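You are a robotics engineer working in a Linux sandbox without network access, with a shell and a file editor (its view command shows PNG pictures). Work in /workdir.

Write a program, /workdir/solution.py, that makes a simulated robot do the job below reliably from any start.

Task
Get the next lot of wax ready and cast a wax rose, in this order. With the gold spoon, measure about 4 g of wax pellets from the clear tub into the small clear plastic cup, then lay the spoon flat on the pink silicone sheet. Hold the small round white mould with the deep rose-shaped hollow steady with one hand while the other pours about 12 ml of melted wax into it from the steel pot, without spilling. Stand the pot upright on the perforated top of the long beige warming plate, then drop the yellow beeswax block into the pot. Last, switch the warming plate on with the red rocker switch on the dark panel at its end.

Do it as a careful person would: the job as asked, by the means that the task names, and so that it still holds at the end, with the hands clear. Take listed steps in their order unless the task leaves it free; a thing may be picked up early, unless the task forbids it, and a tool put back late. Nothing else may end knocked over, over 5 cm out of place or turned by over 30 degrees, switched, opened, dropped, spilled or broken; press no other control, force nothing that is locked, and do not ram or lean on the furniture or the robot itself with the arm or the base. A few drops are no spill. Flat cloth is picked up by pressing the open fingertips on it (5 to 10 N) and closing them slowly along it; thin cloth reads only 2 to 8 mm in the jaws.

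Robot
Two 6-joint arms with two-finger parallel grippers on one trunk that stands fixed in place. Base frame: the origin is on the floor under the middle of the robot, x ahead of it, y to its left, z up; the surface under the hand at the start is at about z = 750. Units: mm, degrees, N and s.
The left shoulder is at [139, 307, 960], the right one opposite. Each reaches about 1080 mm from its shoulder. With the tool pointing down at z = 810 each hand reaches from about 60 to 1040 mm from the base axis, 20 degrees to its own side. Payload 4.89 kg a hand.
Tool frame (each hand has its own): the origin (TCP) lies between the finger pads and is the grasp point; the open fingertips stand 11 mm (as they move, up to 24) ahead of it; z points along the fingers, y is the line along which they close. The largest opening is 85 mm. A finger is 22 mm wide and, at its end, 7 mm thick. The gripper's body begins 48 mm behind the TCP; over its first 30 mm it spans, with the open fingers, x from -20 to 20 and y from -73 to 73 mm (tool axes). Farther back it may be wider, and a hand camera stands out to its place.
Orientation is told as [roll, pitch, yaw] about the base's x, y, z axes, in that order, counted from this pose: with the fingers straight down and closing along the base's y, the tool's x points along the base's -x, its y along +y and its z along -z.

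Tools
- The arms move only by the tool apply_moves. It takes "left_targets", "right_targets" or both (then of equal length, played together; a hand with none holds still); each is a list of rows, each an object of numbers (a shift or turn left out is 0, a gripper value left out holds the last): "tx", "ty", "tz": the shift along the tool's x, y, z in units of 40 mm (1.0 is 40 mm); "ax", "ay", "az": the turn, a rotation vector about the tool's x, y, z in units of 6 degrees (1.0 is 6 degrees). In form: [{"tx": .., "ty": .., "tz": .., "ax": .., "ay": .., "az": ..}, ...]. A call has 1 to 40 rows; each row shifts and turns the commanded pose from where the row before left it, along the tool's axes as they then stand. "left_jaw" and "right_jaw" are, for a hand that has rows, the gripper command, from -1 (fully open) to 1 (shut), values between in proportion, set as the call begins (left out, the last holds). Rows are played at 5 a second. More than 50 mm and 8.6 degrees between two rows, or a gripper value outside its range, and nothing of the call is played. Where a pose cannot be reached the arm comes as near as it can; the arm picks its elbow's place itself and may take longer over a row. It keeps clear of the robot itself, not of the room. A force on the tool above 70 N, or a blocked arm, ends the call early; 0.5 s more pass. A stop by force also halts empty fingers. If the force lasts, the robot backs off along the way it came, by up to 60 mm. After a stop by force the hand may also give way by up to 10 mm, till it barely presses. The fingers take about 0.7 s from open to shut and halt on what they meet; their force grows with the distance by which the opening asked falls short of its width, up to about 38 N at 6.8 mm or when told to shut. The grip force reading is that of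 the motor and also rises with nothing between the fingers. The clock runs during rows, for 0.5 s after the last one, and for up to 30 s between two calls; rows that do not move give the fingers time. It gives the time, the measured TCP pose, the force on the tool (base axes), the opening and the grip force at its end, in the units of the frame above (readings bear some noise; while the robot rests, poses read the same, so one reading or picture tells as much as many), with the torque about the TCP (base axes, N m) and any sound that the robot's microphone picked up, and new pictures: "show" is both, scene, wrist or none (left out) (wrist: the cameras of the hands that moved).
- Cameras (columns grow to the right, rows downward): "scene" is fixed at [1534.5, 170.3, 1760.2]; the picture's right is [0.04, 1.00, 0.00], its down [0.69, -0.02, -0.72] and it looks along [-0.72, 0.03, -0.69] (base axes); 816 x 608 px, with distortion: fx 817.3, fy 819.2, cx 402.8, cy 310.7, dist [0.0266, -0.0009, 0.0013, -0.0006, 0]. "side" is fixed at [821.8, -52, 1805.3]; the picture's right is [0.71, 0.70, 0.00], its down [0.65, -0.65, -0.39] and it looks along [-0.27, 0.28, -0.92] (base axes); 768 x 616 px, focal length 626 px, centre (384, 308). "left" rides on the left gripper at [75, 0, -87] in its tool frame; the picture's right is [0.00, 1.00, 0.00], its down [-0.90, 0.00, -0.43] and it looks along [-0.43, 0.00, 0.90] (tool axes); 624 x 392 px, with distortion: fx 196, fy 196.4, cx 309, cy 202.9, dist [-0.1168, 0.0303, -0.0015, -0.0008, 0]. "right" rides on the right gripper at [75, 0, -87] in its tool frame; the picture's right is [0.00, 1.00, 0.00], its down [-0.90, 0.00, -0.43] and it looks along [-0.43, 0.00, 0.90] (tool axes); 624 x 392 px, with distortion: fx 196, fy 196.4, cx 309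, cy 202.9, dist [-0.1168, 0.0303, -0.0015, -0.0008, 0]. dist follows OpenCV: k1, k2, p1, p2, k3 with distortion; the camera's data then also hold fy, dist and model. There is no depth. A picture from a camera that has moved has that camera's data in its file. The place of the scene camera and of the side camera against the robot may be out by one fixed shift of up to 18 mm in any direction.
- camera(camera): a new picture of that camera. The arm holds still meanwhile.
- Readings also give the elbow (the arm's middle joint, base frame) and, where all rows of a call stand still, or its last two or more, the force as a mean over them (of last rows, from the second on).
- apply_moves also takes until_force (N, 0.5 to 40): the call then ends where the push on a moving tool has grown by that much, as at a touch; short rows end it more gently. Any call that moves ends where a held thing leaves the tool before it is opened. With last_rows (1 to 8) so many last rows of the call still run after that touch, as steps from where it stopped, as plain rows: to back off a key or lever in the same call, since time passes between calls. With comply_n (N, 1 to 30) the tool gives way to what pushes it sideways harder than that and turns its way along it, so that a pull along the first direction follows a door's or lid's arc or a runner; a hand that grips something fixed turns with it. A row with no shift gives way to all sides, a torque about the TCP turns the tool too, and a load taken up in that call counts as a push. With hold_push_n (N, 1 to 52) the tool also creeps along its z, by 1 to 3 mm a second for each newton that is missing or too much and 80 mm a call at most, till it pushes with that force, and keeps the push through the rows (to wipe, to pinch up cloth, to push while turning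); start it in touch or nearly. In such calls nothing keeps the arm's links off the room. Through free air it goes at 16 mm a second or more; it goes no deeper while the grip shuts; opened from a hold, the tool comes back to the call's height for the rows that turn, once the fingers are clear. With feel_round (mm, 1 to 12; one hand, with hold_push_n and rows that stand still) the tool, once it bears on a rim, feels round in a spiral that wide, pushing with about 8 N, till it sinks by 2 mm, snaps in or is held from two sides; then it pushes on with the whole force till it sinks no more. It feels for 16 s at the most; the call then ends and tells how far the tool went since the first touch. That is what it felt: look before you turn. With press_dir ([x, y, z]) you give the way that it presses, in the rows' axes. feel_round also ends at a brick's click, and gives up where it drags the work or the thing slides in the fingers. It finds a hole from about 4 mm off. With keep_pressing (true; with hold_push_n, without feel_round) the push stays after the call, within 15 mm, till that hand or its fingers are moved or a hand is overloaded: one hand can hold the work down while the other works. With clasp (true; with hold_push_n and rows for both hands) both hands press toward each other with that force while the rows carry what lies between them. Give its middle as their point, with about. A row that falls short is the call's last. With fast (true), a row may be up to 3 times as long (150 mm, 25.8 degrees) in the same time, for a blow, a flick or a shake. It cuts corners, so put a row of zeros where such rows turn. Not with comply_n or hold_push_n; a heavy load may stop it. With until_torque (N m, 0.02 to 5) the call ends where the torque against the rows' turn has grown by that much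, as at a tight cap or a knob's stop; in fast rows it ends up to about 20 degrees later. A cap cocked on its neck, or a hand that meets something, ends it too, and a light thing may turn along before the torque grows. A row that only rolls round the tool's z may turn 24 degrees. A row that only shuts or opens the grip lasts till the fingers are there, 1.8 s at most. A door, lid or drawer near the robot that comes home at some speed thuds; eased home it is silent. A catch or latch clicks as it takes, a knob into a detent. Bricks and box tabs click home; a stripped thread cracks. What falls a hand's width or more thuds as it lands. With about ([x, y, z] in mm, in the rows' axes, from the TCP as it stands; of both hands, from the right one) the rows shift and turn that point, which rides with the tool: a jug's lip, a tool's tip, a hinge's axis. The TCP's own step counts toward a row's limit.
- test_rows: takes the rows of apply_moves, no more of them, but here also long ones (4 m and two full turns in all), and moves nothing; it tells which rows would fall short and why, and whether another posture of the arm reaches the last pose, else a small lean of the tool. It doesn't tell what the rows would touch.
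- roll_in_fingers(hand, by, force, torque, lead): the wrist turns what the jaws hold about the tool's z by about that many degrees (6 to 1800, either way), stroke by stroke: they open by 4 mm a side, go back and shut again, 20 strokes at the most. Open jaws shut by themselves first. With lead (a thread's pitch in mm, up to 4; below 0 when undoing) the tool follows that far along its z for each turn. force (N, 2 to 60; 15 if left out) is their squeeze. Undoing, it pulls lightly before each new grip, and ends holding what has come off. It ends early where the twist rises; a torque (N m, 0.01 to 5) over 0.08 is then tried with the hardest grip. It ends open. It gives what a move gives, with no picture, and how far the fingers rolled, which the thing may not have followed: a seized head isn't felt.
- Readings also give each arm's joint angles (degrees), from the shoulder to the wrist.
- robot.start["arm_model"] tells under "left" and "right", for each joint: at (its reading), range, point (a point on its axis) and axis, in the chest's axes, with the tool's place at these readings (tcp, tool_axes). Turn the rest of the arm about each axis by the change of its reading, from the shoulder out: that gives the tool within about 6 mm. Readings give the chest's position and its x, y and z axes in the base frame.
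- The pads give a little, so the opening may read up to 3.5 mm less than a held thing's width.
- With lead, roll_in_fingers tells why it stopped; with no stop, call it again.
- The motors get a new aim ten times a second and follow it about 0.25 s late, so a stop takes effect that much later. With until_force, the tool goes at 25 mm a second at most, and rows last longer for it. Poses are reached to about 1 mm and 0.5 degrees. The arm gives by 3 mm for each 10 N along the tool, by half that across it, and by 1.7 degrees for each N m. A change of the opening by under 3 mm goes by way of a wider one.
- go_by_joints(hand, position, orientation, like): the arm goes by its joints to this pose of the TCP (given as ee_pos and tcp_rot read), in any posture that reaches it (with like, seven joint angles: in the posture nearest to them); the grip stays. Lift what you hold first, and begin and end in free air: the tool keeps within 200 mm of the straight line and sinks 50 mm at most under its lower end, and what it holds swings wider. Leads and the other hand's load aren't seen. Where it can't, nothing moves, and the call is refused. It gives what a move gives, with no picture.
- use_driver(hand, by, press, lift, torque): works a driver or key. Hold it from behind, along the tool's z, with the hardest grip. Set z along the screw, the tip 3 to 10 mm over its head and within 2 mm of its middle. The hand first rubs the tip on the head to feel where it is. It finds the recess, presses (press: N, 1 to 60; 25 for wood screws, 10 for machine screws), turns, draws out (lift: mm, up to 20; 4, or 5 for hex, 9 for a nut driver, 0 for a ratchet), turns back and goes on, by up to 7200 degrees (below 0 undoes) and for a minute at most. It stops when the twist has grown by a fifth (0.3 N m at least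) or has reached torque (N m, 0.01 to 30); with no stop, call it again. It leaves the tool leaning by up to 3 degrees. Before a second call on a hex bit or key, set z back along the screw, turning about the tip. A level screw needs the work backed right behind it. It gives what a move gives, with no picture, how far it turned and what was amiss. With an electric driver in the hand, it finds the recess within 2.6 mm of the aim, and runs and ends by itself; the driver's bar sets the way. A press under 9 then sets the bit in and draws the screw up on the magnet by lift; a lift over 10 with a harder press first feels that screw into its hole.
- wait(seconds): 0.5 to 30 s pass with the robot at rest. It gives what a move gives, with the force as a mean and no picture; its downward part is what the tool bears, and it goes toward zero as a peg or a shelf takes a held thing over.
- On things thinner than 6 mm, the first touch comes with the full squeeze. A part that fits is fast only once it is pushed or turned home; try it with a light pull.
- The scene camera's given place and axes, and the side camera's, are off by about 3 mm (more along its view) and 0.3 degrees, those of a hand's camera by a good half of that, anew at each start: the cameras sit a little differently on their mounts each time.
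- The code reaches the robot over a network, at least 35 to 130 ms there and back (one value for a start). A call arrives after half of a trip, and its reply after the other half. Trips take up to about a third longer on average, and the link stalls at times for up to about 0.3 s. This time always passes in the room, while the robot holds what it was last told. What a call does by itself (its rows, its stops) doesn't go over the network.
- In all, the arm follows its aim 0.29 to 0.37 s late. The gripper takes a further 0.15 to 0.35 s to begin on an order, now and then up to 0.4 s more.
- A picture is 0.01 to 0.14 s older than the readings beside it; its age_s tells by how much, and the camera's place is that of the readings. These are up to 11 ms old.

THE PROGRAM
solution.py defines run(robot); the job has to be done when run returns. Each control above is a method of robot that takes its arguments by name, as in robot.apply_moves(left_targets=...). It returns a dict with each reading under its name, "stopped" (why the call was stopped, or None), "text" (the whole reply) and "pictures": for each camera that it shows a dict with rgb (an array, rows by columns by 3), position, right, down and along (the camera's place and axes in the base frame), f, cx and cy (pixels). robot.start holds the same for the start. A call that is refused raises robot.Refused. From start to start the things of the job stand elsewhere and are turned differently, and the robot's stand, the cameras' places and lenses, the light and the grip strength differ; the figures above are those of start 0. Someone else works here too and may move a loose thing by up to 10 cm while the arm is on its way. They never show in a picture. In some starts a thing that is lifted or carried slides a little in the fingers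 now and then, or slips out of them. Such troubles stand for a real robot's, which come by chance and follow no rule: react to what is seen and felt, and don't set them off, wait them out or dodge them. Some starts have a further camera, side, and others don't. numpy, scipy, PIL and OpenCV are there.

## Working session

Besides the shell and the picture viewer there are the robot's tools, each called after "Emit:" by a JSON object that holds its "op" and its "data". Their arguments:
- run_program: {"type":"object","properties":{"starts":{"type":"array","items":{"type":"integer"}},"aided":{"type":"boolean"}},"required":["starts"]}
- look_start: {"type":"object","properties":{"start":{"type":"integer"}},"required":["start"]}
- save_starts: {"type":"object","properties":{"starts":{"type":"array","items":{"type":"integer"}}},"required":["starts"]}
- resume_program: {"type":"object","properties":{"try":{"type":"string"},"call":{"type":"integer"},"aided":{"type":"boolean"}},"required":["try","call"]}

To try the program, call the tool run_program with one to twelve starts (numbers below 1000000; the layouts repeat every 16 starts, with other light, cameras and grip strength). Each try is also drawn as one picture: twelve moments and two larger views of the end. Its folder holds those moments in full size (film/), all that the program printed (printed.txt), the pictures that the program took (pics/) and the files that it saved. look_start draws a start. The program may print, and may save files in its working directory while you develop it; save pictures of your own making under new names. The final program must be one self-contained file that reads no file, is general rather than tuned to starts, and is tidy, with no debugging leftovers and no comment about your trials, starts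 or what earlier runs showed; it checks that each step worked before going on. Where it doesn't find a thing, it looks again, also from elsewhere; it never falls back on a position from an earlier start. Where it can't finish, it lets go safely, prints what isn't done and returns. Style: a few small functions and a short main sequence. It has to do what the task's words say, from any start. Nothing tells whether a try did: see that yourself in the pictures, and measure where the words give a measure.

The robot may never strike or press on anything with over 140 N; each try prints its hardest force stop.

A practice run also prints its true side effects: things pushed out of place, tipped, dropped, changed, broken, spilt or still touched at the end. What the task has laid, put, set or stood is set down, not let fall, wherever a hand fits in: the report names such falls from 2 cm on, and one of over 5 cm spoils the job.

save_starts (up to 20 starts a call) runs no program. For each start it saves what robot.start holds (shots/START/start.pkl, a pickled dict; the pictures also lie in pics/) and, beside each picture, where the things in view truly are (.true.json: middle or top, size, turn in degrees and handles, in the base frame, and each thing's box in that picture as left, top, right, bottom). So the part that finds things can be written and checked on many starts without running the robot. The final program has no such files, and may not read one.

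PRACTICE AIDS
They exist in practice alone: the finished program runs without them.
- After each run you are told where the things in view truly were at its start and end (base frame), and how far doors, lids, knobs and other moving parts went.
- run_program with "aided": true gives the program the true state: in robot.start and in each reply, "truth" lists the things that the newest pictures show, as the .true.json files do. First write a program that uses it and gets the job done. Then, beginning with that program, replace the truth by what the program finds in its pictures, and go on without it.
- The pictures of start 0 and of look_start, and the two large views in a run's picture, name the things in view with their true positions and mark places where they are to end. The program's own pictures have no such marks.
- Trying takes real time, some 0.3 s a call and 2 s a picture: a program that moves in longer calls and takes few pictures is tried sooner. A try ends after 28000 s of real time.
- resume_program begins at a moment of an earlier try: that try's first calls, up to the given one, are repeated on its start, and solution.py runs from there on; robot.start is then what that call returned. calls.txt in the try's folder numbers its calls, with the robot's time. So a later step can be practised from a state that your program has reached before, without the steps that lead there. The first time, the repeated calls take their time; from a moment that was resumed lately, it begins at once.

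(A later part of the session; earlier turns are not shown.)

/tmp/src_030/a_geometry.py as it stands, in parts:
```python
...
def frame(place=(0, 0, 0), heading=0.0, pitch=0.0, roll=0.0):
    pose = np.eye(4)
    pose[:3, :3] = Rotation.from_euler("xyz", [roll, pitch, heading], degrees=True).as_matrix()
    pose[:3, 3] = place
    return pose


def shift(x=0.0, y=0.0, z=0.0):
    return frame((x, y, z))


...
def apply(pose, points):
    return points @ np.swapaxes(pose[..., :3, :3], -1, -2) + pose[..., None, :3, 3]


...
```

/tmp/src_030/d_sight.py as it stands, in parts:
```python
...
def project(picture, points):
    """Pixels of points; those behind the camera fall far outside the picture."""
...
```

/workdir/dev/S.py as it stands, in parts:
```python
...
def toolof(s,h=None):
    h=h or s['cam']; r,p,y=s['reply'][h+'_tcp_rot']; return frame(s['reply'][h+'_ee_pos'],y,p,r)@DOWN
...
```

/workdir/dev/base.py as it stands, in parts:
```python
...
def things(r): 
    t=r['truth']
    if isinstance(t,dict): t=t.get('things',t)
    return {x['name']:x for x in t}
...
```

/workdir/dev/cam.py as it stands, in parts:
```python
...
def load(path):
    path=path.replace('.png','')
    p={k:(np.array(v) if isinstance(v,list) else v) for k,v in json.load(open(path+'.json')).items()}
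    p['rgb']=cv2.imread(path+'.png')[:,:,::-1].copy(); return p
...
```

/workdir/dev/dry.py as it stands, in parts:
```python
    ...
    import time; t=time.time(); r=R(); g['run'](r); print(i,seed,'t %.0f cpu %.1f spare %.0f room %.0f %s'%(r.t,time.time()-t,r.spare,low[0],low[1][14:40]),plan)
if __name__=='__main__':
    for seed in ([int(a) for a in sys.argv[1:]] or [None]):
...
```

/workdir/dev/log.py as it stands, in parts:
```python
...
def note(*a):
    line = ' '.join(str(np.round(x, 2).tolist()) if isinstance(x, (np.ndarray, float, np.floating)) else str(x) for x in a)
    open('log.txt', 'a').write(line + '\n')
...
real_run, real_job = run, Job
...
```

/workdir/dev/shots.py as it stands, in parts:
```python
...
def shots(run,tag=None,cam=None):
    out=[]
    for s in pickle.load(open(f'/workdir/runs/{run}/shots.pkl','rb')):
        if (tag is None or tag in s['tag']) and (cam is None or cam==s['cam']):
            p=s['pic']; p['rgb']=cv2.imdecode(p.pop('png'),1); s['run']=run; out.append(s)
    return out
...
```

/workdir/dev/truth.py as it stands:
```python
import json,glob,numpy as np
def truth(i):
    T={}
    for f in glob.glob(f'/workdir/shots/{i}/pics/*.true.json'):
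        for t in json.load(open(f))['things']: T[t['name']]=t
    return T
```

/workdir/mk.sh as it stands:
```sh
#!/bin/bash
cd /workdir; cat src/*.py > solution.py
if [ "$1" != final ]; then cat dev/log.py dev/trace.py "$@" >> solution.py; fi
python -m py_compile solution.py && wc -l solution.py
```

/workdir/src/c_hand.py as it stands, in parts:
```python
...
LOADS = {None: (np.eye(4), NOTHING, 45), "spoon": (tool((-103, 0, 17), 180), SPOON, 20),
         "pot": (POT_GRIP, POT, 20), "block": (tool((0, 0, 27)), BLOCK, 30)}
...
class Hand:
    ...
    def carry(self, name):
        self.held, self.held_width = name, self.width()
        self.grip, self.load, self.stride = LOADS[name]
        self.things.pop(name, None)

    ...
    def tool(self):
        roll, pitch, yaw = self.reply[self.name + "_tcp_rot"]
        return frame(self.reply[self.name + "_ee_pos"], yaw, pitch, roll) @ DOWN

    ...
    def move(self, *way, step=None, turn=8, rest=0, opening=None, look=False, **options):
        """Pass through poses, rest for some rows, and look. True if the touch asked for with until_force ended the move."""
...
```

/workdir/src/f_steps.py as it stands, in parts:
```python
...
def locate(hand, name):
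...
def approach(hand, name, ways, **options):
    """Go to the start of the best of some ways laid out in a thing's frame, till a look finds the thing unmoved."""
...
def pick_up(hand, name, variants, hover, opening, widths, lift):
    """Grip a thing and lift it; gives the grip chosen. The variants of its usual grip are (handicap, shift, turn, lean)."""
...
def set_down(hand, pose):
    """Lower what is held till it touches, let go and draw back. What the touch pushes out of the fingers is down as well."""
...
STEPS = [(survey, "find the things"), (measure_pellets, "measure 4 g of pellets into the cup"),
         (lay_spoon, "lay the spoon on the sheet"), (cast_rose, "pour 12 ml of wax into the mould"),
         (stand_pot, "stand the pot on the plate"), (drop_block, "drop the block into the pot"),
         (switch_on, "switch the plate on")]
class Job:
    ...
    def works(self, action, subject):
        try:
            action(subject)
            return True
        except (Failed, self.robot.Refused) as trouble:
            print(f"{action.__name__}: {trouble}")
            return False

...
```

View /workdir/runs/032_start245/film.png

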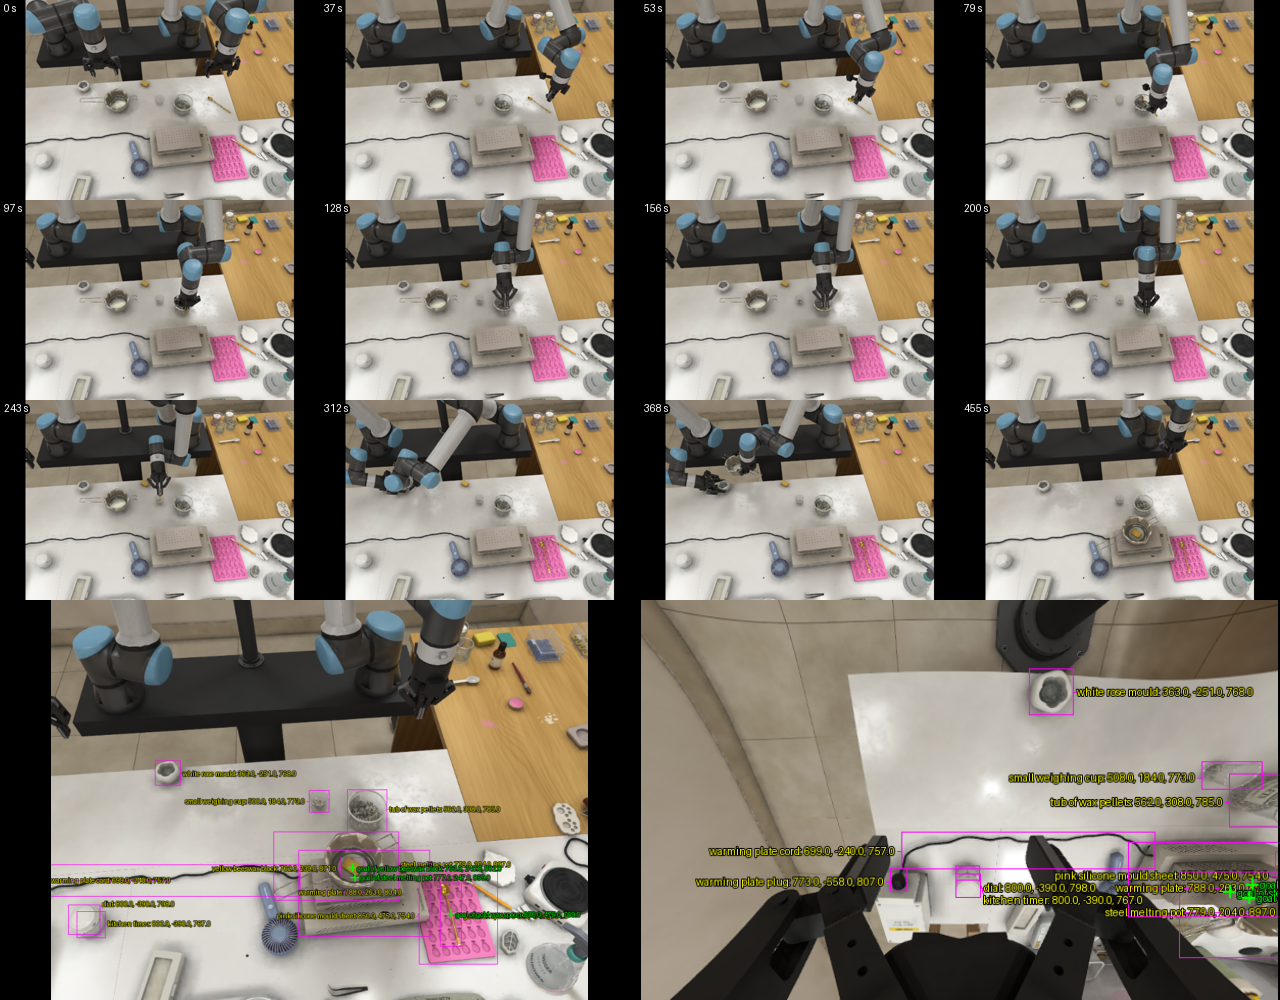

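```bash
cd /workdir && python - <<'E'
import pickle,cv2,numpy as np
def im(s): return cv2.imdecode(s['pic']['png'],1)
S=pickle.load(open('runs/032_start245/shots.pkl','rb')); S2=pickle.load(open('runs/032_start246/shots.pkl','rb'))
N={s['n']:s for s in S}; print([(s['n'],s['tag'].split('/')[-1]) for s in S][:20])
g=[s for s in S2 if 'let_go' in s['tag']][0]
L=[N[7],N[12],N[15],N[20],N[21],N[24],N[27],N[78],g] if 27 in N else [N[7],N[12],N[15],N[20]]+[s for s in S if s['n']>20][:3]+[N[78],g]
crops=[]
for s in L:
    c=cv2.resize(im(s)[30:330,210:410],(400,600),interpolation=cv2.INTER_CUBIC)[40:560,60:340]; c=c.copy(); cv2.putText(c,str(s['n']),(5,20),0,.7,(0,0,255),2); crops.append(c)
crops.append(0*c)
cv2.imwrite('/tmp/v.png',np.vstack([np.hstack(crops[:5]),np.hstack(crops[5:10])]))
E
```

```text
[(1, 'travel'), (2, 'travel'), (3, 'travel'), (4, 'travel'), (5, 'travel'), (7, 'travel'), (12, 'pick_up'), (13, 'travel'), (14, 'travel'), (15, 'travel'), (20, 'pick_up'), (21, 'travel'), (24, 'scoop'), (25, 'travel'), (28, 'tip_into_cup'), (29, 'travel'), (32, 'scoop'), (33, 'travel'), (36, 'tip_into_cup'), (37, 'travel')]
```

View /tmp/v.png

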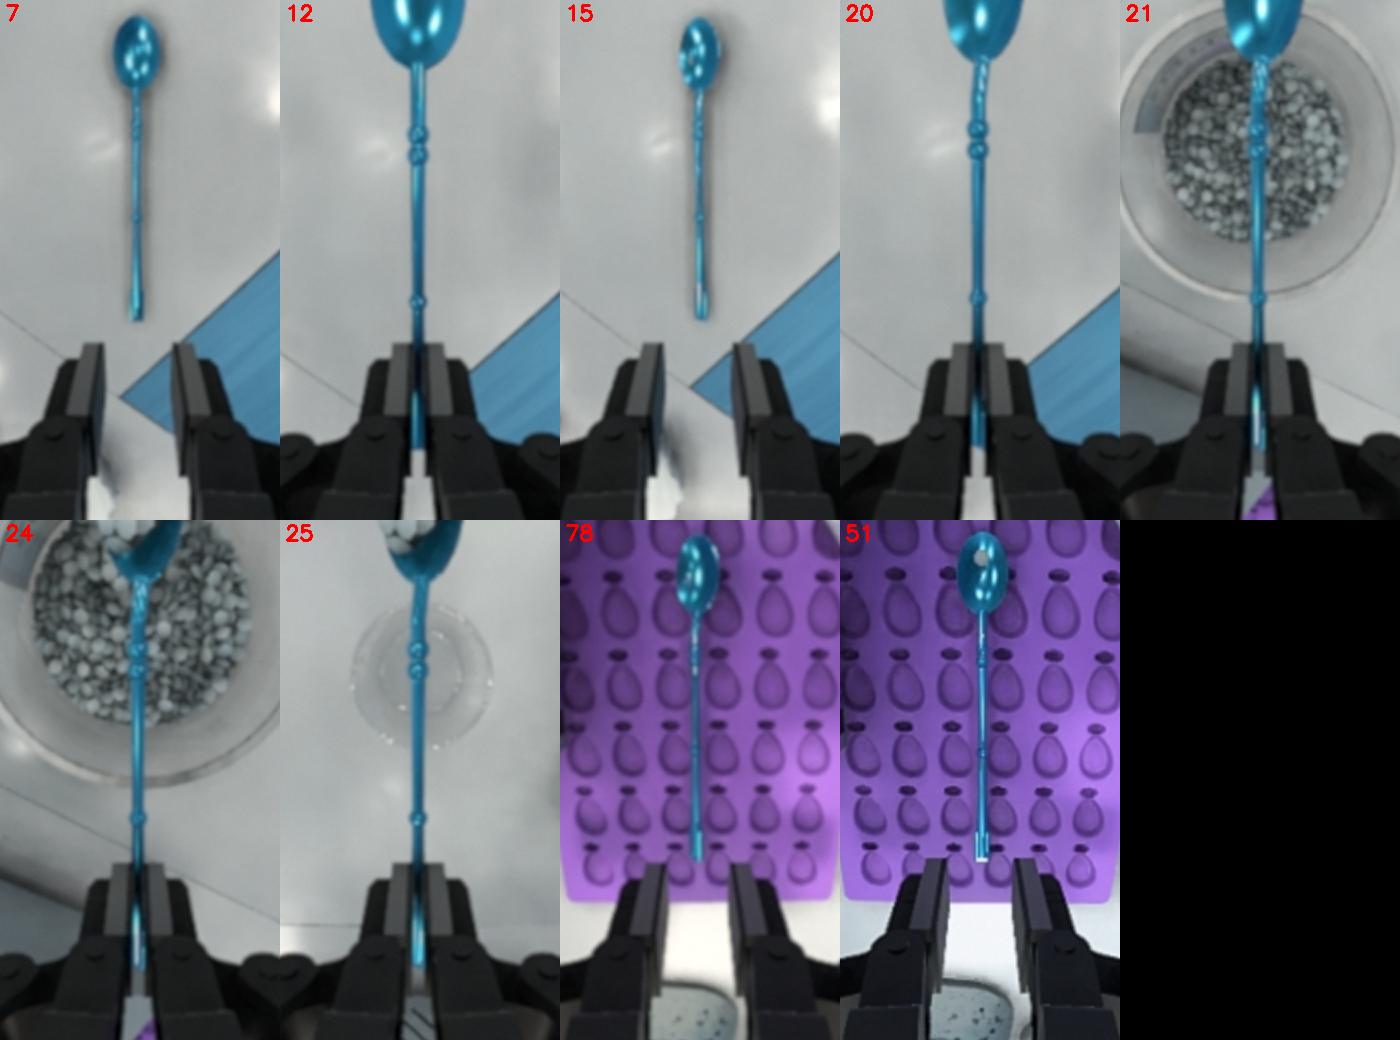

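```bash
cd /workdir && python - <<'E'
import pickle,json,glob
S=pickle.load(open('runs/029_start233/shots.pkl','rb'))
seen=set()
for s in S:
    t=s['truth'].get('gold wax spoon')
    if t and s['held'] is None:
        k=json.dumps({a:b for a,b in t.items() if 'box' not in a})
        if k not in seen: seen.add(k); print(s['n'],k)
print([s['truth'].get('gold wax spoon') for s in S if s['held']=='spoon'][-3:])
E
grep -c 'spoon slipped' runs/*/printed.txt | grep -v ':0'; grep -l "lie flat" -r runs/*/*.txt | head
```

```text
2 {"name": "gold wax spoon", "centre": [657.0, 249.0, 753.0], "size": [150.0, 21.0, 10.0], "yaw": -50.0, "tilt": 2, "foot_top_z": [745.0, 761.0]}
24 {"name": "gold wax spoon", "centre": [659.0, 281.0, 753.0], "size": [150.0, 21.0, 10.0], "yaw": -49.0, "tilt": 2, "foot_top_z": [745.0, 761.0]}
55 {"name": "gold wax spoon", "centre": [900.0, 475.0, 761.0], "size": [150.0, 21.0, 10.0], "yaw": 167.0, "tilt": 2, "foot_top_z": [753.0, 769.0]}
[{'name': 'gold wax spoon', 'centre': [662.0, 106.0, 841.0], 'size': [150.0, 21.0, 10.0], 'yaw': -60.0, 'tilt': 4, 'foot_top_z': [832.0, 851.0]}, {'name': 'gold wax spoon', 'centre': [900.0, 475.0, 866.0], 'size': [150.0, 21.0, 10.0], 'yaw': 165.0, 'tilt': 4, 'foot_top_z': [857.0, 876.0]}, {'name': 'gold wax spoon', 'centre': [900.0, 475.0, 866.0], 'size': [150.0, 21.0, 10.0], 'yaw': 165.0, 'tilt': 4, 'foot_top_z': [857.0, 876.0]}]
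runs/013_start42/printed.txt:1
runs/015_start57/printed.txt:2
runs/023_start205/printed.txt:1
runs/025_start224/printed.txt:1
runs/029_start233/printed.txt:1
runs/029_start234/printed.txt:1
runs/032_start245/printed.txt:1
```

```bash
cd /workdir && cat > dev/exp13.py <<'E'

def tilt(): 
    t=PROXY.truth.get('gold wax spoon'); return t and t['tilt']
def press(hand):
    way=approach(hand,'spoon',[(0,[tool((0,0,h),heading) for h in (110,36,15)]) for heading in (0,180)],opening=8)
    hand.move(way[1],step=15); hit=hand.move(way[2],step=1.5,until_force=2); z=hand.tool()[2,3]; hand.move(way[0],step=15,look=True); return z
def trials(job):
    hand=job.left; rng=np.random.default_rng(START); home=job.things['spoon'].copy(); out=[]
    for k in range(10):
        pick_up(hand,'spoon',[(0,0,0,0)],100,22,(2.5,9),70); note('>> INHAND',tilt(),PROXY.n)
        if out and out[-1][1] and 10<out[-1][1]<75 and len(out[-1])==2:
            hand.move(shift(z=20)@home); set_down(hand,home); t0=tilt(); z=press(hand); out[-1]+=('relaid',t0,'z',round(z),'pressed',tilt()); note('>> PRESS',out[-1]); continue
        if k in (1,5):
            r=float(rng.choice((-1,1))*rng.uniform(25,60)); hand.move(shift(z=30)@home@frame(roll=r)); hand.move(shift(z=8+max(abs(r)-40,0)*.9)@home@frame(roll=r),step=8)
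            hand.carry(None); hand.move(rest=4,opening=14); kind='r%d'%r
        else:
            h=rng.uniform(70,130); d=frame(heading=rng.uniform(0,360))@(30,0,0,0)
            hand.move(shift(-d[0],-d[1],h)@home); g=hand.grip; hand.carry(None)
            hand.move(*[shift(d[0]*s,d[1]*s,h)@home@frame(heading=s*rng.uniform(-6,6))@g for s in (0,1)],step=rng.choice((10,20)),opening=float(rng.choice((5,6,10))),rest=2); kind='d%d'%h
        job.things['spoon']=home.copy(); hand.move(shift(z=100)@home@LOADS['spoon'][0],opening=22,look=True); out.append((kind,tilt())); note('>> LANDED',*out[-1],PROXY.n)
        if tilt() is None or tilt()>100 and k>1 and out[-2][1]>100: break
        locate(hand,'spoon')
    print(out)
STEPS[1:]=[(trials,'trials')]
real_job.attempt=lambda s,step: s.works(step,s)
real_job.clear_hands=lambda s:None
E
./mk.sh dev/exp13.py; python - <<'E'
import sys; sys.path.insert(0,'/workdir/dev')
from truth import truth
import numpy as np
for i in range(16):
    T=truth(i); s=T['gold wax spoon']; d=np.array([np.cos(np.radians(s['yaw'])),np.sin(np.radians(s['yaw']))]); P=np.array(s['centre'][:2])+np.outer(np.linspace(-75,75,7),d)
    print(i,s['centre'],s['yaw'],round(min(np.linalg.norm(P-T[n]['centre'][:2],axis=1).min()-r for n,r in(('tub of wax pellets',53),('small weighing cup',27),('yellow beeswax block',27)))))
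E
```

```text
1245 solution.py
0 [354.0, 311.0, 753.0] 86.0 109
1 [407.0, 460.0, 753.0] 149.0 114
2 [467.0, 523.0, 753.0] 16.0 78
3 [386.0, 268.0, 753.0] 47.0 113
4 [386.0, 240.0, 752.0] -160.0 53
5 [548.0, 517.0, 753.0] 42.0 119
6 [349.0, 208.0, 753.0] 91.0 134
7 [498.0, 470.0, 753.0] 167.0 84
8 [456.0, 447.0, 753.0] 164.0 70
9 [657.0, 250.0, 753.0] -50.0 62
10 [490.0, 263.0, 753.0] 144.0 157
11 [498.0, 595.0, 753.0] 143.0 171
12 [444.0, 347.0, 753.0] -67.0 85
13 [447.0, 321.0, 753.0] 54.0 54
14 [447.0, 224.0, 753.0] 164.0 101
15 [574.0, 418.0, 753.0] -15.0 99
```

Emit:
{"op": "run_program", "data": {"starts": [0,1,3,6,10,14,15], "aided": true}}

```text
start 0: the program ran to its end; ended at 63 s after 22 calls; force stops 0; side effects: gold spoon is still touched; gold spoon was dropped, not set down; gold spoon doesn't lie flat; picture: runs/033_start0/film.png
truly, at the start (base frame, mm): gold wax spoon middle [354.0, 311.0, 753.0], turned 86.0 degrees; tub of wax pellets middle [455.0, 546.0, 785.0], turned 37.0 degrees; small weighing cup middle [530.0, 136.0, 773.0], turned -88.0 degrees; pink silicone mould sheet middle [850.0, 475.0, 754.0], turned -89.0 degrees; steel melting pot middle [500.0, -90.0, 788.0], turned -90.0 degrees; white rose mould middle [623.0, -62.0, 768.0], turned 1.0 degrees; warming plate top top [777.0, 247.0, 859.0], turned -90.0 degrees; yellow beeswax block middle [490.0, 302.0, 758.0], turned 68.0 degrees; white wax petal middle [741.0, 621.0, 771.0], turned -73.0 degrees; white petal veiner middle [741.0, 621.0, 760.0], turned -73.0 degrees
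truly, at the end (base frame, mm): gold wax spoon middle [356.0, 291.0, 812.0], turned 85.0 degrees; tub of wax pellets middle [455.0, 546.0, 785.0], turned 37.0 degrees; small weighing cup middle [530.0, 136.0, 773.0], turned -88.0 degrees; pink silicone mould sheet middle [850.0, 475.0, 754.0], turned -89.0 degrees; steel melting pot middle [500.0, -90.0, 788.0], turned -90.0 degrees; white rose mould middle [623.0, -62.0, 768.0], turned 1.0 degrees; warming plate top top [777.0, 247.0, 859.0], turned -90.0 degrees; yellow beeswax block middle [490.0, 302.0, 758.0], turned 68.0 degrees; warming plate plug middle [773.0, -558.0, 807.0], turned -90.0 degrees; dial middle [800.0, -390.0, 798.0], turned to 0.0 degrees (shut 0.0, open 355.0); warming plate cord middle [699.0, -240.0, 757.0]; warming plate middle [788.0, 263.0, 804.0], turned -88.0 degrees; kitchen timer middle [800.0, -390.0, 767.0], turned -90.0 degrees
truly, parts that move: fan button slides from 0 (shut) to 2 (open) mm: -0 at the start, -0 to -0 on the way, -0 at the end; dial turns from 0 (shut) to 355 (open) degrees: 0 at the start, 0 to 0 on the way, 0 at the end; ring clamp screw turns from 0 (shut) to 360 (open) degrees: 0 at the start, 0 to 0 on the way, 0 at the end; microscope carriage slides from 0 (shut) to 85 (open) mm: 0.1 at the start, 0.1 to 0.1 on the way, 0.1 at the end; sprung tweezer leaf turns from 0 (shut) to 6 (open) degrees: -0 at the start, -0 to -0 on the way, -0 at the end
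trials: the left hand did not get there (out of reach)
Not done: trials

start 1: the program ran to its end; ended at 52 s after 15 calls; force stops 0; side effects: gold spoon was dropped, not set down; picture: runs/033_start1/film.png
truly, at the start (base frame, mm): gold wax spoon middle [407.0, 460.0, 753.0], turned 149.0 degrees; tub of wax pellets middle [585.0, 543.0, 785.0], turned 124.0 degrees; small weighing cup middle [380.0, 225.0, 773.0], turned 115.0 degrees; pink silicone mould sheet middle [850.0, 475.0, 754.0], turned -89.0 degrees; steel melting pot middle [470.0, -83.0, 788.0], turned -90.0 degrees; white rose mould middle [627.0, -298.0, 768.0], turned -108.0 degrees; warming plate top top [777.0, 247.0, 859.0], turned -90.0 degrees; yellow beeswax block middle [489.0, 193.0, 758.0], turned 85.0 degrees; red warming plate switch middle [837.0, 412.0, 781.0], turned to -10.0 degrees (shut -10.0, open 10.0); warming plate minus key middle [727.0, 407.0, 781.0], slid to -0.0 (shut 0.0, open 2.0); fan button middle [804.0, 41.0, 779.0], slid to -0.0 (shut 0.0, open 2.0); warming plate plus key middle [752.0, 408.0, 781.0], slid to -0.0 (shut 0.0, open 2.0); blue hand fan middle [825.0, 47.0, 768.0], turned -74.0 degrees; warming plate cord middle [699.0, -240.0, 757.0]; white wax petal middle [741.0, 621.0, 771.0], turned -73.0 degrees
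truly, at the end (base frame, mm): gold wax spoon middle [347.0, 483.0, 751.0], turned 158.0 degrees; tub of wax pellets middle [585.0, 543.0, 785.0], turned 124.0 degrees; small weighing cup middle [380.0, 225.0, 773.0], turned 115.0 degrees; pink silicone mould sheet middle [850.0, 475.0, 754.0], turned -89.0 degrees; steel melting pot middle [470.0, -83.0, 788.0], turned -90.0 degrees; white rose mould middle [627.0, -298.0, 768.0], turned -108.0 degrees; warming plate top top [777.0, 247.0, 859.0], turned -90.0 degrees; yellow beeswax block middle [489.0, 193.0, 758.0], turned 85.0 degrees; red warming plate switch middle [837.0, 412.0, 781.0], turned to -10.0 degrees (shut -10.0, open 10.0); warming plate minus key middle [727.0, 407.0, 781.0], slid to -0.0 (shut 0.0, open 2.0); warming plate plus key middle [752.0, 408.0, 781.0], slid to -0.0 (shut 0.0, open 2.0); warming plate plug middle [773.0, -558.0, 807.0], turned -90.0 degrees; white wax petal middle [741.0, 621.0, 771.0], turned -73.0 degrees; white pellet spoon middle [45.0, 709.0, 757.0], turned -85.0 degrees; white petal veiner middle [741.0, 621.0, 760.0], turned -73.0 degrees; dial middle [800.0, -390.0, 798.0], turned to 0.0 degrees (shut 0.0, open 355.0)
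truly, parts that move: red warming plate switch turns from -10 (shut) to 10 (open) degrees: -10 at the start, -10 to -10 on the way, -10 at the end; warming plate minus key slides from 0 (shut) to 2 (open) mm: -0 at the start, -0 to -0 on the way, -0 at the end; fan button slides from 0 (shut) to 2 (open) mm: -0 at the start, -0 to -0 on the way, -0 at the end; warming plate plus key slides from 0 (shut) to 2 (open) mm: -0 at the start, -0 to -0 on the way, -0 at the end; dial turns from 0 (shut) to 355 (open) degrees: 0 at the start, 0 to 0 on the way, 0 at the end; ring clamp screw turns from 0 (shut) to 360 (open) degrees: 0 at the start, 0 to 0 on the way, 0 at the end; microscope carriage slides from 0 (shut) to 85 (open) mm: 0.1 at the start, 0.1 to 0.1 on the way, 0.1 at the end; sprung tweezer leaf turns from 0 (shut) to 6 (open) degrees: -0 at the start, -0 to -0 on the way, -0 at the end
trials: the left hand has no room to work
Not done: trials

start 3: the program ran to its end; ended at 140 s after 59 calls; force stops 0; side effects: gold spoon is still touched; gold spoon was dropped, not set down; gold spoon doesn't lie flat; picture: runs/033_start3/film.png
truly, at the start (base frame, mm): gold wax spoon middle [386.0, 268.0, 753.0], turned 47.0 degrees; tub of wax pellets middle [433.0, 557.0, 785.0], turned -58.0 degrees; small weighing cup middle [585.0, 162.0, 773.0], turned 107.0 degrees; pink silicone mould sheet middle [850.0, 525.0, 754.0], turned -89.0 degrees; steel melting pot middle [553.0, -52.0, 788.0], turned -96.0 degrees; white rose mould middle [450.0, -280.0, 768.0], turned -144.0 degrees; warming plate top top [777.0, 297.0, 859.0], turned -90.0 degrees; yellow beeswax block middle [379.0, 80.0, 758.0], turned -103.0 degrees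; warming plate middle [788.0, 313.0, 804.0], turned -88.0 degrees; white wax petal middle [741.0, 671.0, 771.0], turned -73.0 degrees; white petal veiner middle [741.0, 671.0, 760.0], turned -73.0 degrees; orange modelling tool middle [817.0, 638.0, 760.0], turned -132.0 degrees; warming plate cord middle [699.0, -190.0, 757.0]; hot plate knob middle [785.0, 738.0, 773.0], turned to 0.0 degrees (shut 0.0, open 240.0); fan button middle [804.0, 91.0, 779.0], slid to -0.0 (shut 0.0, open 2.0); blue hand fan middle [825.0, 97.0, 768.0], turned -74.0 degrees
truly, at the end (base frame, mm): gold wax spoon middle [384.0, 262.0, 793.0], turned 45.0 degrees; tub of wax pellets middle [433.0, 557.0, 785.0], turned -58.0 degrees; small weighing cup middle [585.0, 162.0, 773.0], turned 107.0 degrees; pink silicone mould sheet middle [850.0, 525.0, 754.0], turned -89.0 degrees; steel melting pot middle [553.0, -52.0, 788.0], turned -96.0 degrees; white rose mould middle [450.0, -280.0, 768.0], turned -144.0 degrees; warming plate top top [777.0, 297.0, 859.0], turned -90.0 degrees; yellow beeswax block middle [379.0, 80.0, 758.0], turned -103.0 degrees; warming plate middle [788.0, 313.0, 804.0], turned -88.0 degrees; warming plate plug middle [773.0, -508.0, 807.0], turned -90.0 degrees; dial middle [800.0, -340.0, 798.0], turned to 0.0 degrees (shut 0.0, open 355.0)
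truly, parts that move: hot plate knob turns from 0 (shut) to 240 (open) degrees: 0 at the start, 0 to 0 on the way, 0 at the end; fan button slides from 0 (shut) to 2 (open) mm: -0 at the start, -0 to -0 on the way, -0 at the end; dial turns from 0 (shut) to 355 (open) degrees: 0 at the start, 0 to 0 on the way, 0 at the end; ring clamp screw turns from 0 (shut) to 360 (open) degrees: 0 at the start, 0 to 0 on the way, 0 at the end; microscope carriage slides from 0 (shut) to 85 (open) mm: 0.1 at the start, 0.1 to 0.1 on the way, 0.1 at the end; sprung tweezer leaf turns from 0 (shut) to 6 (open) degrees: -0 at the start, -0 to -0 on the way, -0 at the end; fan rotor turns from 0 (shut) to 360 (open) degrees: 0 at the start, 0 to 0 on the way, 0 at the end
trials: the left hand did not get there (out of reach)
Not done: trials

start 6: the program ran to its end; ended at 196 s after 72 calls; force stops 0; side effects: gold spoon on the floor; gold spoon was dropped, not set down; gold spoon doesn't lie flat; picture: runs/033_start6/film.png
truly, at the start (base frame, mm): gold wax spoon middle [349.0, 208.0, 753.0], turned 91.0 degrees; tub of wax pellets middle [533.0, 591.0, 785.0], turned -13.0 degrees; small weighing cup middle [623.0, 143.0, 773.0], turned -114.0 degrees; pink silicone mould sheet middle [850.0, 525.0, 754.0], turned -89.0 degrees; steel melting pot middle [505.0, -38.0, 788.0], turned -180.0 degrees; white rose mould middle [614.0, -264.0, 768.0], turned -58.0 degrees; warming plate top top [777.0, 297.0, 859.0], turned -90.0 degrees; yellow beeswax block middle [509.0, 221.0, 758.0], turned -104.0 degrees; red warming plate switch middle [837.0, 462.0, 781.0], turned to -10.0 degrees (shut -10.0, open 10.0); white wax petal middle [741.0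, 671.0, 771.0], turned -73.0 degrees; white petal veiner middle [741.0, 671.0, 760.0], turned -73.0 degrees
truly, at the end (base frame, mm): gold wax spoon middle [191.0, 203.0, 28.0], turned -104.0 degrees; tub of wax pellets middle [533.0, 591.0, 785.0], turned -13.0 degrees; small weighing cup middle [623.0, 143.0, 773.0], turned -114.0 degrees; pink silicone mould sheet middle [850.0, 525.0, 754.0], turned -89.0 degrees; steel melting pot middle [505.0, -38.0, 788.0], turned -180.0 degrees; white rose mould middle [614.0, -264.0, 768.0], turned -58.0 degrees; warming plate top top [777.0, 297.0, 859.0], turned -90.0 degrees; yellow beeswax block middle [509.0, 221.0, 758.0], turned -104.0 degrees; red warming plate switch middle [837.0, 462.0, 781.0], turned to -10.0 degrees (shut -10.0, open 10.0); warming plate cord middle [699.0, -190.0, 757.0]; dial middle [800.0, -340.0, 798.0], turned to 0.0 degrees (shut 0.0, open 355.0); kitchen timer middle [800.0, -340.0, 767.0], turned -90.0 degrees; wick case lid middle [968.0, -156.0, 785.0], turned to -0.0 degrees (shut 0.0, open 125.0); fan button middle [804.0, 91.0, 779.0], slid to -0.0 (shut 0.0, open 2.0); cream wick case middle [965.0, -157.0, 765.0], turned -103.0 degrees; blue hand fan middle [825.0, 97.0, 768.0], turned -74.0 degrees
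truly, parts that move: red warming plate switch turns from -10 (shut) to 10 (open) degrees: -10 at the start, -10 to -10 on the way, -10 at the end; fan button slides from 0 (shut) to 2 (open) mm: -0 at the start, -0 to -0 on the way, -0 at the end; dial turns from 0 (shut) to 355 (open) degrees: 0 at the start, 0 to 0 on the way, 0 at the end; ring clamp screw turns from 0 (shut) to 360 (open) degrees: 0 at the start, 0 to 0 on the way, 0 at the end; microscope carriage slides from 0 (shut) to 85 (open) mm: 0.1 at the start, 0.1 to 0.1 on the way, 0.1 at the end; sprung tweezer leaf turns from 0 (shut) to 6 (open) degrees: -0 at the start, -0 to -0 on the way, -0 at the end; fan rotor turns from 0 (shut) to 360 (open) degrees: 0 at the start, 0 to 0 on the way, 0 at the end; warming plate minus key slides from 0 (shut) to 2 (open) mm: -0 at the start, -0 to -0 on the way, -0 at the end
trials: the spoon was not found
Not done: trials

start 10: the program ran to its end; ended at 94 s after 36 calls; force stops 0; side effects: gold spoon was dropped, not set down; gold spoon doesn't lie flat; picture: runs/033_start10/film.png
truly, at the start (base frame, mm): gold wax spoon middle [490.0, 263.0, 753.0], turned 144.0 degrees; tub of wax pellets middle [467.0, 514.0, 785.0], turned 170.0 degrees; small weighing cup middle [598.0, 424.0, 773.0], turned 154.0 degrees; pink silicone mould sheet middle [800.0, 475.0, 754.0], turned -89.0 degrees; steel melting pot middle [519.0, 25.0, 788.0], turned 94.0 degrees; white rose mould middle [434.0, -336.0, 768.0], turned -44.0 degrees; warming plate top top [727.0, 247.0, 859.0], turned -90.0 degrees; yellow beeswax block middle [326.0, -108.0, 758.0], turned 62.0 degrees; red warming plate switch middle [787.0, 412.0, 781.0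], turned to -10.0 degrees (shut -10.0, open 10.0); fan button middle [754.0, 41.0, 779.0], slid to -0.0 (shut 0.0, open 2.0); warming plate cord middle [649.0, -240.0, 757.0]; warming plate minus key middle [677.0, 407.0, 781.0], slid to -0.0 (shut 0.0, open 2.0); blue hand fan middle [775.0, 47.0, 768.0], turned -74.0 degrees; warming plate plus key middle [702.0, 408.0, 781.0], slid to -0.0 (shut 0.0, open 2.0); warming plate middle [738.0, 263.0, 804.0], turned -88.0 degrees; fan rotor middle [823.0, 61.0, 768.0], turned to 0.0 degrees (shut 0.0, open 360.0)
truly, at the end (base frame, mm): gold wax spoon middle [486.0, 264.0, 753.0], turned 143.0 degrees; tub of wax pellets middle [467.0, 514.0, 785.0], turned 170.0 degrees; small weighing cup middle [598.0, 424.0, 773.0], turned 154.0 degrees; pink silicone mould sheet middle [800.0, 475.0, 754.0], turned -89.0 degrees; steel melting pot middle [519.0, 25.0, 788.0], turned 94.0 degrees; white rose mould middle [434.0, -336.0, 768.0], turned -44.0 degrees; warming plate top top [727.0, 247.0, 859.0], turned -90.0 degrees; yellow beeswax block middle [326.0, -108.0, 758.0], turned 62.0 degrees; red warming plate switch middle [787.0, 412.0, 781.0], turned to -10.0 degrees (shut -10.0, open 10.0); warming plate minus key middle [677.0, 407.0, 781.0], slid to -0.0 (shut 0.0, open 2.0); warming plate plus key middle [702.0, 408.0, 781.0], slid to -0.0 (shut 0.0, open 2.0); warming plate middle [738.0, 263.0, 804.0], turned -88.0 degrees; warming plate plug middle [723.0, -558.0, 807.0], turned -90.0 degrees; dial middle [750.0, -390.0, 798.0], turned to 0.0 degrees (shut 0.0, open 355.0); fan button middle [754.0, 41.0, 779.0], slid to -0.0 (shut 0.0, open 2.0); warming plate cord middle [649.0, -240.0, 757.0]
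truly, parts that move: red warming plate switch turns from -10 (shut) to 10 (open) degrees: -10 at the start, -10 to -10 on the way, -10 at the end; fan button slides from 0 (shut) to 2 (open) mm: -0 at the start, -0 to -0 on the way, -0 at the end; warming plate minus key slides from 0 (shut) to 2 (open) mm: -0 at the start, -0 to -0 on the way, -0 at the end; warming plate plus key slides from 0 (shut) to 2 (open) mm: -0 at the start, -0 to -0 on the way, -0 at the end; fan rotor turns from 0 (shut) to 360 (open) degrees: 0 at the start, 0 to 0 on the way, 0 at the end; dial turns from 0 (shut) to 355 (open) degrees: 0 at the start, 0 to 0 on the way, 0 at the end; ring clamp screw turns from 0 (shut) to 360 (open) degrees: 0 at the start, 0 to 0 on the way, 0 at the end; microscope carriage slides from 0 (shut) to 85 (open) mm: 0.1 at the start, 0.1 to 0.1 on the way, 0.1 at the end
trials: the left hand has no room to work
Not done: trials

start 14: the program ran to its end; ended at 106 s after 40 calls; force stops 0; side effects: gold spoon was dropped, not set down; picture: runs/033_start14/film.png
truly, at the start (base frame, mm): gold wax spoon middle [447.0, 224.0, 753.0], turned 164.0 degrees; tub of wax pellets middle [473.0, 437.0, 785.0], turned -160.0 degrees; small weighing cup middle [652.0, 90.0, 773.0], turned -159.0 degrees; pink silicone mould sheet middle [900.0, 475.0, 754.0], turned -89.0 degrees; steel melting pot middle [479.0, -221.0, 788.0], turned -80.0 degrees; white rose mould middle [673.0, -76.0, 768.0], turned 9.0 degrees; warming plate top top [827.0, 247.0, 859.0], turned -90.0 degrees; yellow beeswax block middle [451.0, 90.0, 758.0], turned 68.0 degrees; warming plate cord middle [749.0, -240.0, 757.0]; warming plate middle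 [838.0, 263.0, 804.0], turned -88.0 degrees; white wax petal middle [791.0, 621.0, 771.0], turned -73.0 degrees; white petal veiner middle [791.0, 621.0, 760.0], turned -73.0 degrees; fan button middle [854.0, 41.0, 779.0], slid to -0.0 (shut 0.0, open 2.0)
truly, at the end (base frame, mm): gold wax spoon middle [473.0, 206.0, 753.0], turned 155.0 degrees; tub of wax pellets middle [473.0, 437.0, 785.0], turned -160.0 degrees; small weighing cup middle [652.0, 90.0, 773.0], turned -159.0 degrees; pink silicone mould sheet middle [900.0, 475.0, 754.0], turned -89.0 degrees; steel melting pot middle [479.0, -221.0, 788.0], turned -80.0 degrees; white rose mould middle [673.0, -76.0, 768.0], turned 9.0 degrees; warming plate top top [827.0, 247.0, 859.0], turned -90.0 degrees; yellow beeswax block middle [451.0, 90.0, 758.0], turned 68.0 degrees; warming plate middle [838.0, 263.0, 804.0], turned -88.0 degrees
truly, parts that move: fan button slides from 0 (shut) to 2 (open) mm: -0 at the start, -0 to -0 on the way, -0 at the end; dial turns from 0 (shut) to 355 (open) degrees: 0 at the start, 0 to 0 on the way, 0 at the end; ring clamp screw turns from 0 (shut) to 360 (open) degrees: 0 at the start, 0 to 0 on the way, 0 at the end; microscope carriage slides from 0 (shut) to 85 (open) mm: 0.1 at the start, 0.1 to 0.1 on the way, 0.1 at the end; sprung tweezer leaf turns from 0 (shut) to 6 (open) degrees: -0 at the start, -0 to -0 on the way, -0 at the end
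trials: the spoon slipped out of the left hand
Not done: trials

start 15: the program ran to its end; ended at 43 s after 12 calls; force stops 0; side effects: none; picture: runs/033_start15/film.png
truly, at the start (base frame, mm): gold wax spoon middle [574.0, 418.0, 753.0], turned -15.0 degrees; tub of wax pellets middle [564.0, 263.0, 785.0], turned 32.0 degrees; small weighing cup middle [565.0, 129.0, 773.0], turned 153.0 degrees; pink silicone mould sheet middle [849.0, 475.0, 754.0], turned -89.0 degrees; steel melting pot middle [450.0, -79.0, 788.0], turned -36.0 degrees; white rose mould middle [521.0, -325.0, 768.0], turned 20.0 degrees; warming plate top top [776.0, 248.0, 859.0], turned -90.0 degrees; yellow beeswax block middle [349.0, 138.0, 758.0], turned 41.0 degrees; white wax petal middle [741.0, 621.0, 771.0], turned -73.0 degrees; white petal veiner middle [741.0, 621.0, 760.0], turned -73.0 degrees; orange modelling tool middle [817.0, 589.0, 760.0], turned -132.0 degrees; hot plate knob middle [785.0, 688.0, 773.0], turned to 0.0 degrees (shut 0.0, open 240.0); warming plate middle [788.0, 263.0, 804.0], turned -88.0 degrees; grey spray head middle [990.0, 661.0, 857.0], turned 29.0 degrees; white wax offcut middle [863.0, 650.0, 753.0], turned -66.0 degrees; white wax offcut middle [862.0, 664.0, 754.0], turned -68.0 degrees
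truly, at the end (base frame, mm): gold wax spoon middle [585.0, 416.0, 753.0], turned -15.0 degrees; tub of wax pellets middle [564.0, 263.0, 785.0], turned 32.0 degrees; small weighing cup middle [565.0, 129.0, 773.0], turned 153.0 degrees; pink silicone mould sheet middle [849.0, 475.0, 754.0], turned -89.0 degrees; steel melting pot middle [450.0, -79.0, 788.0], turned -36.0 degrees; white rose mould middle [521.0, -325.0, 768.0], turned 20.0 degrees; warming plate top top [776.0, 248.0, 859.0], turned -90.0 degrees; yellow beeswax block middle [349.0, 138.0, 758.0], turned 41.0 degrees; warming plate middle [788.0, 263.0, 804.0], turned -88.0 degrees; white wax petal middle [741.0, 621.0, 771.0], turned -73.0 degrees; white petal veiner middle [741.0, 621.0, 760.0], turned -73.0 degrees; orange modelling tool middle [817.0, 589.0, 760.0], turned -132.0 degrees; hot plate knob middle [785.0, 688.0, 773.0], turned to 0.0 degrees (shut 0.0, open 240.0); white wax offcut middle [863.0, 650.0, 753.0], turned -66.0 degrees; white wax offcut middle [862.0, 664.0, 754.0], turned -68.0 degrees; small grey leaf mould middle [929.0, 594.0, 759.0], turned -28.0 degrees
truly, parts that move: hot plate knob turns from 0 (shut) to 240 (open) degrees: 0 at the start, 0 to 0 on the way, 0 at the end; fan button slides from 0 (shut) to 2 (open) mm: -0 at the start, -0 to -0 on the way, -0 at the end; dial turns from 0 (shut) to 355 (open) degrees: 0 at the start, 0 to 0 on the way, 0 at the end; ring clamp screw turns from 0 (shut) to 360 (open) degrees: 0 at the start, 0 to 0 on the way, 0 at the end; microscope carriage slides from 0 (shut) to 85 (open) mm: 0.1 at the start, 0.1 to 0.1 on the way, 0.1 at the end; sprung tweezer leaf turns from 0 (shut) to 6 (open) degrees: -0 at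 the start, -0 to -0 on the way, -0 at the end
trials: the spoon slipped out of the left hand
Not done: trials
```

```bash
cd /workdir; for s in 0 1 3 6 10 14 15; do echo == $s; grep '>> \(LANDED\|INHAND\|PRESS\|FAILED\)' runs/033_start$s/log.txt | cut -c4-90 | tr '\n' ';'; echo; done; for s in 0 15 14; do echo == $s; tail -7 runs/033_start$s/log.txt | cut -c1-260| sed 's#attempt/works/##'; done; echo; sed -n 15p runs/032_start245/log.txt | cut -c1-400; grep -B1 'FAILED the spoon slipped' runs/0{13,15,24,25}*/log.txt | grep -v FAILED | cut -c1-330
```

```text
== 0
INHAND 2 12;LANDED d108 2 15;INHAND 2 21;FAILED the left hand did not get there (out of reach);
== 1
INHAND 2 12;LANDED d100 4 15;FAILED the left hand has no room to work;
== 3
INHAND 3 12;LANDED d75 2 15;INHAND 3 21;LANDED r-41 2 25;INHAND 2 31;LANDED d79 2 34;INHAND 2 40;LANDED d95 2 43;INHAND 1 49;LANDED d108 2 52;INHAND 2 58;FAILED the left hand did not get there (out of reach);
== 6
INHAND 2 12;LANDED d102 2 15;INHAND 3 21;LANDED r-48 2 25;INHAND 1 31;LANDED d89 2 34;INHAND 2 40;LANDED d70 2 43;INHAND 2 49;LANDED d82 24 52;FAILED the left hand has no room to work;FAILED the left hand has no room to work;FAILED the left hand has no room to work;FAILED the spoon was not found;
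== 10
INHAND 2 12;LANDED d127 2 15;INHAND 2 21;LANDED r-49 33 25;INHAND 33 31;FAILED the left hand has no room to work;
== 14
INHAND 3 12;LANDED d119 2 15;INHAND 2 21;LANDED r-51 166 25;INHAND 168 31;LANDED d112 2 34;FAILED the spoon slipped out of the left hand;
== 15
FAILED the spoon slipped out of the left hand;
== 0
18 55.5 <lambda>/works/trials/pick_up l 2 [359.9, 332.5, 780.5] [0.2, -0.1, 85.5] F [-0.5, 0.6, 0.5] w 22.1 0.1 
19 57.2 <lambda>/works/trials/pick_up l 8 [359.3, 331.5, 774.0] [0.1, -0.1, 85.5] F [0.0, 0.2, 1.1] w 22.1 0.7 ["stopped in row 6 (left hand): the force on the tool changed by as much as was asked; the commanded pose now lies on the row's line, as far along as
20 59.7 <lambda>/works/trials/pick_up l 6 [359.2, 331.4, 774.1] [0.1, 0.0, 85.5] F [0.6, 0.9, -0.4] w 4.2 34.4 
21 62.1 <lambda>/works/trials/pick_up l 9 [358.8, 330.2, 844.3] [0.1, -0.1, 85.5] F [0.2, 0.0, 0.3] w 4.2 34.3 
>> INHAND 2 21
22 63.2 <lambda>/works/trials l 6 [355.3, 336.2, 832.8] [-12.1, -0.1, 85.5] F [0.5, 0.3, 0.9] w 4.2 34.2 
>> FAILED the left hand did not get there (out of reach)
== 15
>> find_close spoon [515.56, 436.0, 757.0] -195 moved 2.0 err [-0.48, 2.47]
8 35.1 <lambda>/works/trials/pick_up l 5 [614.5, 409.1, 798.8] [0.1, 0.0, -15.2] F [0.8, -0.4, -0.5] w 22.1 0.1 
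9 36.2 <lambda>/works/trials/pick_up l 2 [614.6, 409.1, 780.4] [0.1, 0.0, -15.2] F [0.4, 1.0, -0.2] w 22.1 0.1 
10 38.1 <lambda>/works/trials/pick_up l 8 [615.1, 409.1, 774.3] [0.1, 0.0, -15.2] F [-0.6, -0.8, 0.3] w 22.1 0.1 ["stopped in row 7 (left hand): the force on the tool changed by as much as was asked; the commanded pose now lies on the row's line, as far along 
11 40.6 <lambda>/works/trials/pick_up l 6 [615.2, 409.1, 774.4] [0.1, 0.0, -15.2] F [0.4, 0.0, 0.6] w 4.3 20.6 
12 43.1 <lambda>/works/trials/pick_up l 9 [614.6, 408.9, 843.2] [0.1, 0.0, -15.2] F [0.7, -0.4, 0.3] w 0.0 18.8 
>> FAILED the spoon slipped out of the left hand
== 14
>> find_close spoon [526.04, 182.4, 757.0] -25 moved 1.0 err [-4.77, 1.8]
36 98.0 <lambda>/works/trials/pick_up l 5 [431.9, 225.9, 799.8] [0.2, -0.1, 155.5] F [-0.1, 1.0, -1.2] w 21.7 0.1 
37 99.2 <lambda>/works/trials/pick_up l 2 [432.8, 225.9, 781.8] [0.2, -0.1, 155.5] F [0.1, -0.3, 0.2] w 21.7 0.0 
38 101.2 <lambda>/works/trials/pick_up l 9 [431.9, 224.8, 774.2] [0.2, 0.0, 155.5] F [-0.4, 0.2, 0.0] w 21.7 0.0 ["stopped in row 7 (left hand): the force on the tool changed by as much as was asked; the commanded pose now lies on the row's line, as far along 
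39 103.5 <lambda>/works/trials/pick_up l 6 [432.8, 226.0, 774.3] [0.2, 0.0, 155.0] F [0.2, 0.4, 0.2] w 4.2 30.3 
40 105.8 <lambda>/works/trials/pick_up l 9 [433.3, 225.2, 835.7] [0.2, -0.1, 155.0] F [0.5, 0.4, -0.8] w 0.0 27.5 ['stopped in row 9 (left hand): the held thing left the tool; the commanded pose is now the measured one']
>> FAILED the spoon slipped out of the left hand

13 50.0 attempt/works/measure_pellets/scoop/approach/travel l 18 [591.0, 478.1, 878.2] [0.0, 0.3, 38.0] F [-1.2, 0.1, 0.3] w 0.2 32.9 ['heard: thud', 'stopped in row 9 (left hand): the held thing left the tool; the commanded pose is now the measured one']
runs/013_start42/log.txt-18 53.7 attempt/works/measure_pellets/take_spoon/pick_up l 8 [454.6, 286.5, 819.8] [0.2, 0.0, 143.8] F [0.3, 0.7, 0.4] w 0.0 26.5 ['stopped in row 7 (left hand): the held thing left the tool; the commanded pose is now the measured one']
--
runs/015_start57/log.txt-19 47.9 attempt/works/measure_pellets/take_spoon/spoonful/look l 1 [684.2, 216.7, 843.5] [0.0, 0.1, -50.2] F [0.2, -0.1, -0.1] w 0.0 28.8 ['stopped in row 1 (left hand): the held thing left the tool; the commanded pose is now the measured one']
--
runs/015_start57/log.txt-28 66.2 attempt/works/measure_pellets/take_spoon/pick_up l 8 [679.9, 220.0, 844.6] [0.0, 0.1, -51.1] F [0.1, -0.6, 0.2] w 0.0 29.0 
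--
runs/025_start224/log.txt-121 339.6 attempt/works/lay_spoon/set_down l 22 [892.6, 476.1, 786.9] [0.1, 2.4, 1.0] F [-0.1, 0.0, 4.9] w 0.0 25.5 ["stopped in row 9 (left hand): the force on the tool changed by as much as was asked; the commanded pose now lies on the row's line, as far along as the tool got"]
```

```bash
cd /workdir && cat > dev/roll.py <<'E'
import sys,glob,pickle; sys.path.insert(0,'/workdir')
from dev.S import *
def load_(run):
    S=pickle.load(open(f'/workdir/runs/{run}/shots.pkl','rb'))
    for s in S:
        if 'png' in s['pic']: s['pic']['rgb']=cv2.imdecode(s['pic'].pop('png'),1)
    return S
def plan(s,pose,sc=6):
    xs,ys=np.arange(20,-90,-1/sc),np.arange(16,-16,-1/sc); X,Y=np.meshgrid(xs,ys,indexing='ij')
    return cv2.remap(s['pic']['rgb'],*np.moveaxis(project(s['pic'],apply(pose,np.stack([X,Y,0*X],-1))).astype(np.float32),-1,0),cv2.INTER_CUBIC)[...,::-1].copy()
if __name__=='__main__':
    out=[]
    for run,n in (('033_start10',21),('033_start10',31),('032_start245',20),('032_start245',24),('033_start14',21),('033_start14',31),('032_start246',None)):
        S=load_(run); s=[s for s in S if s['n']==n][0] if n else [s for s in S if s['tag'].endswith('scoop')][1]
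        im=plan(s,toolof(s)@inv(LOADS['spoon'][0])); cv2.putText(im,run[-2:]+' '+str(s['n']),(2,650),0,.6,(0,0,255),2); out.append(im)
    cv2.imwrite('/tmp/v.png',np.hstack(out))
E
python dev/roll.py
```

```text
(no output)
```

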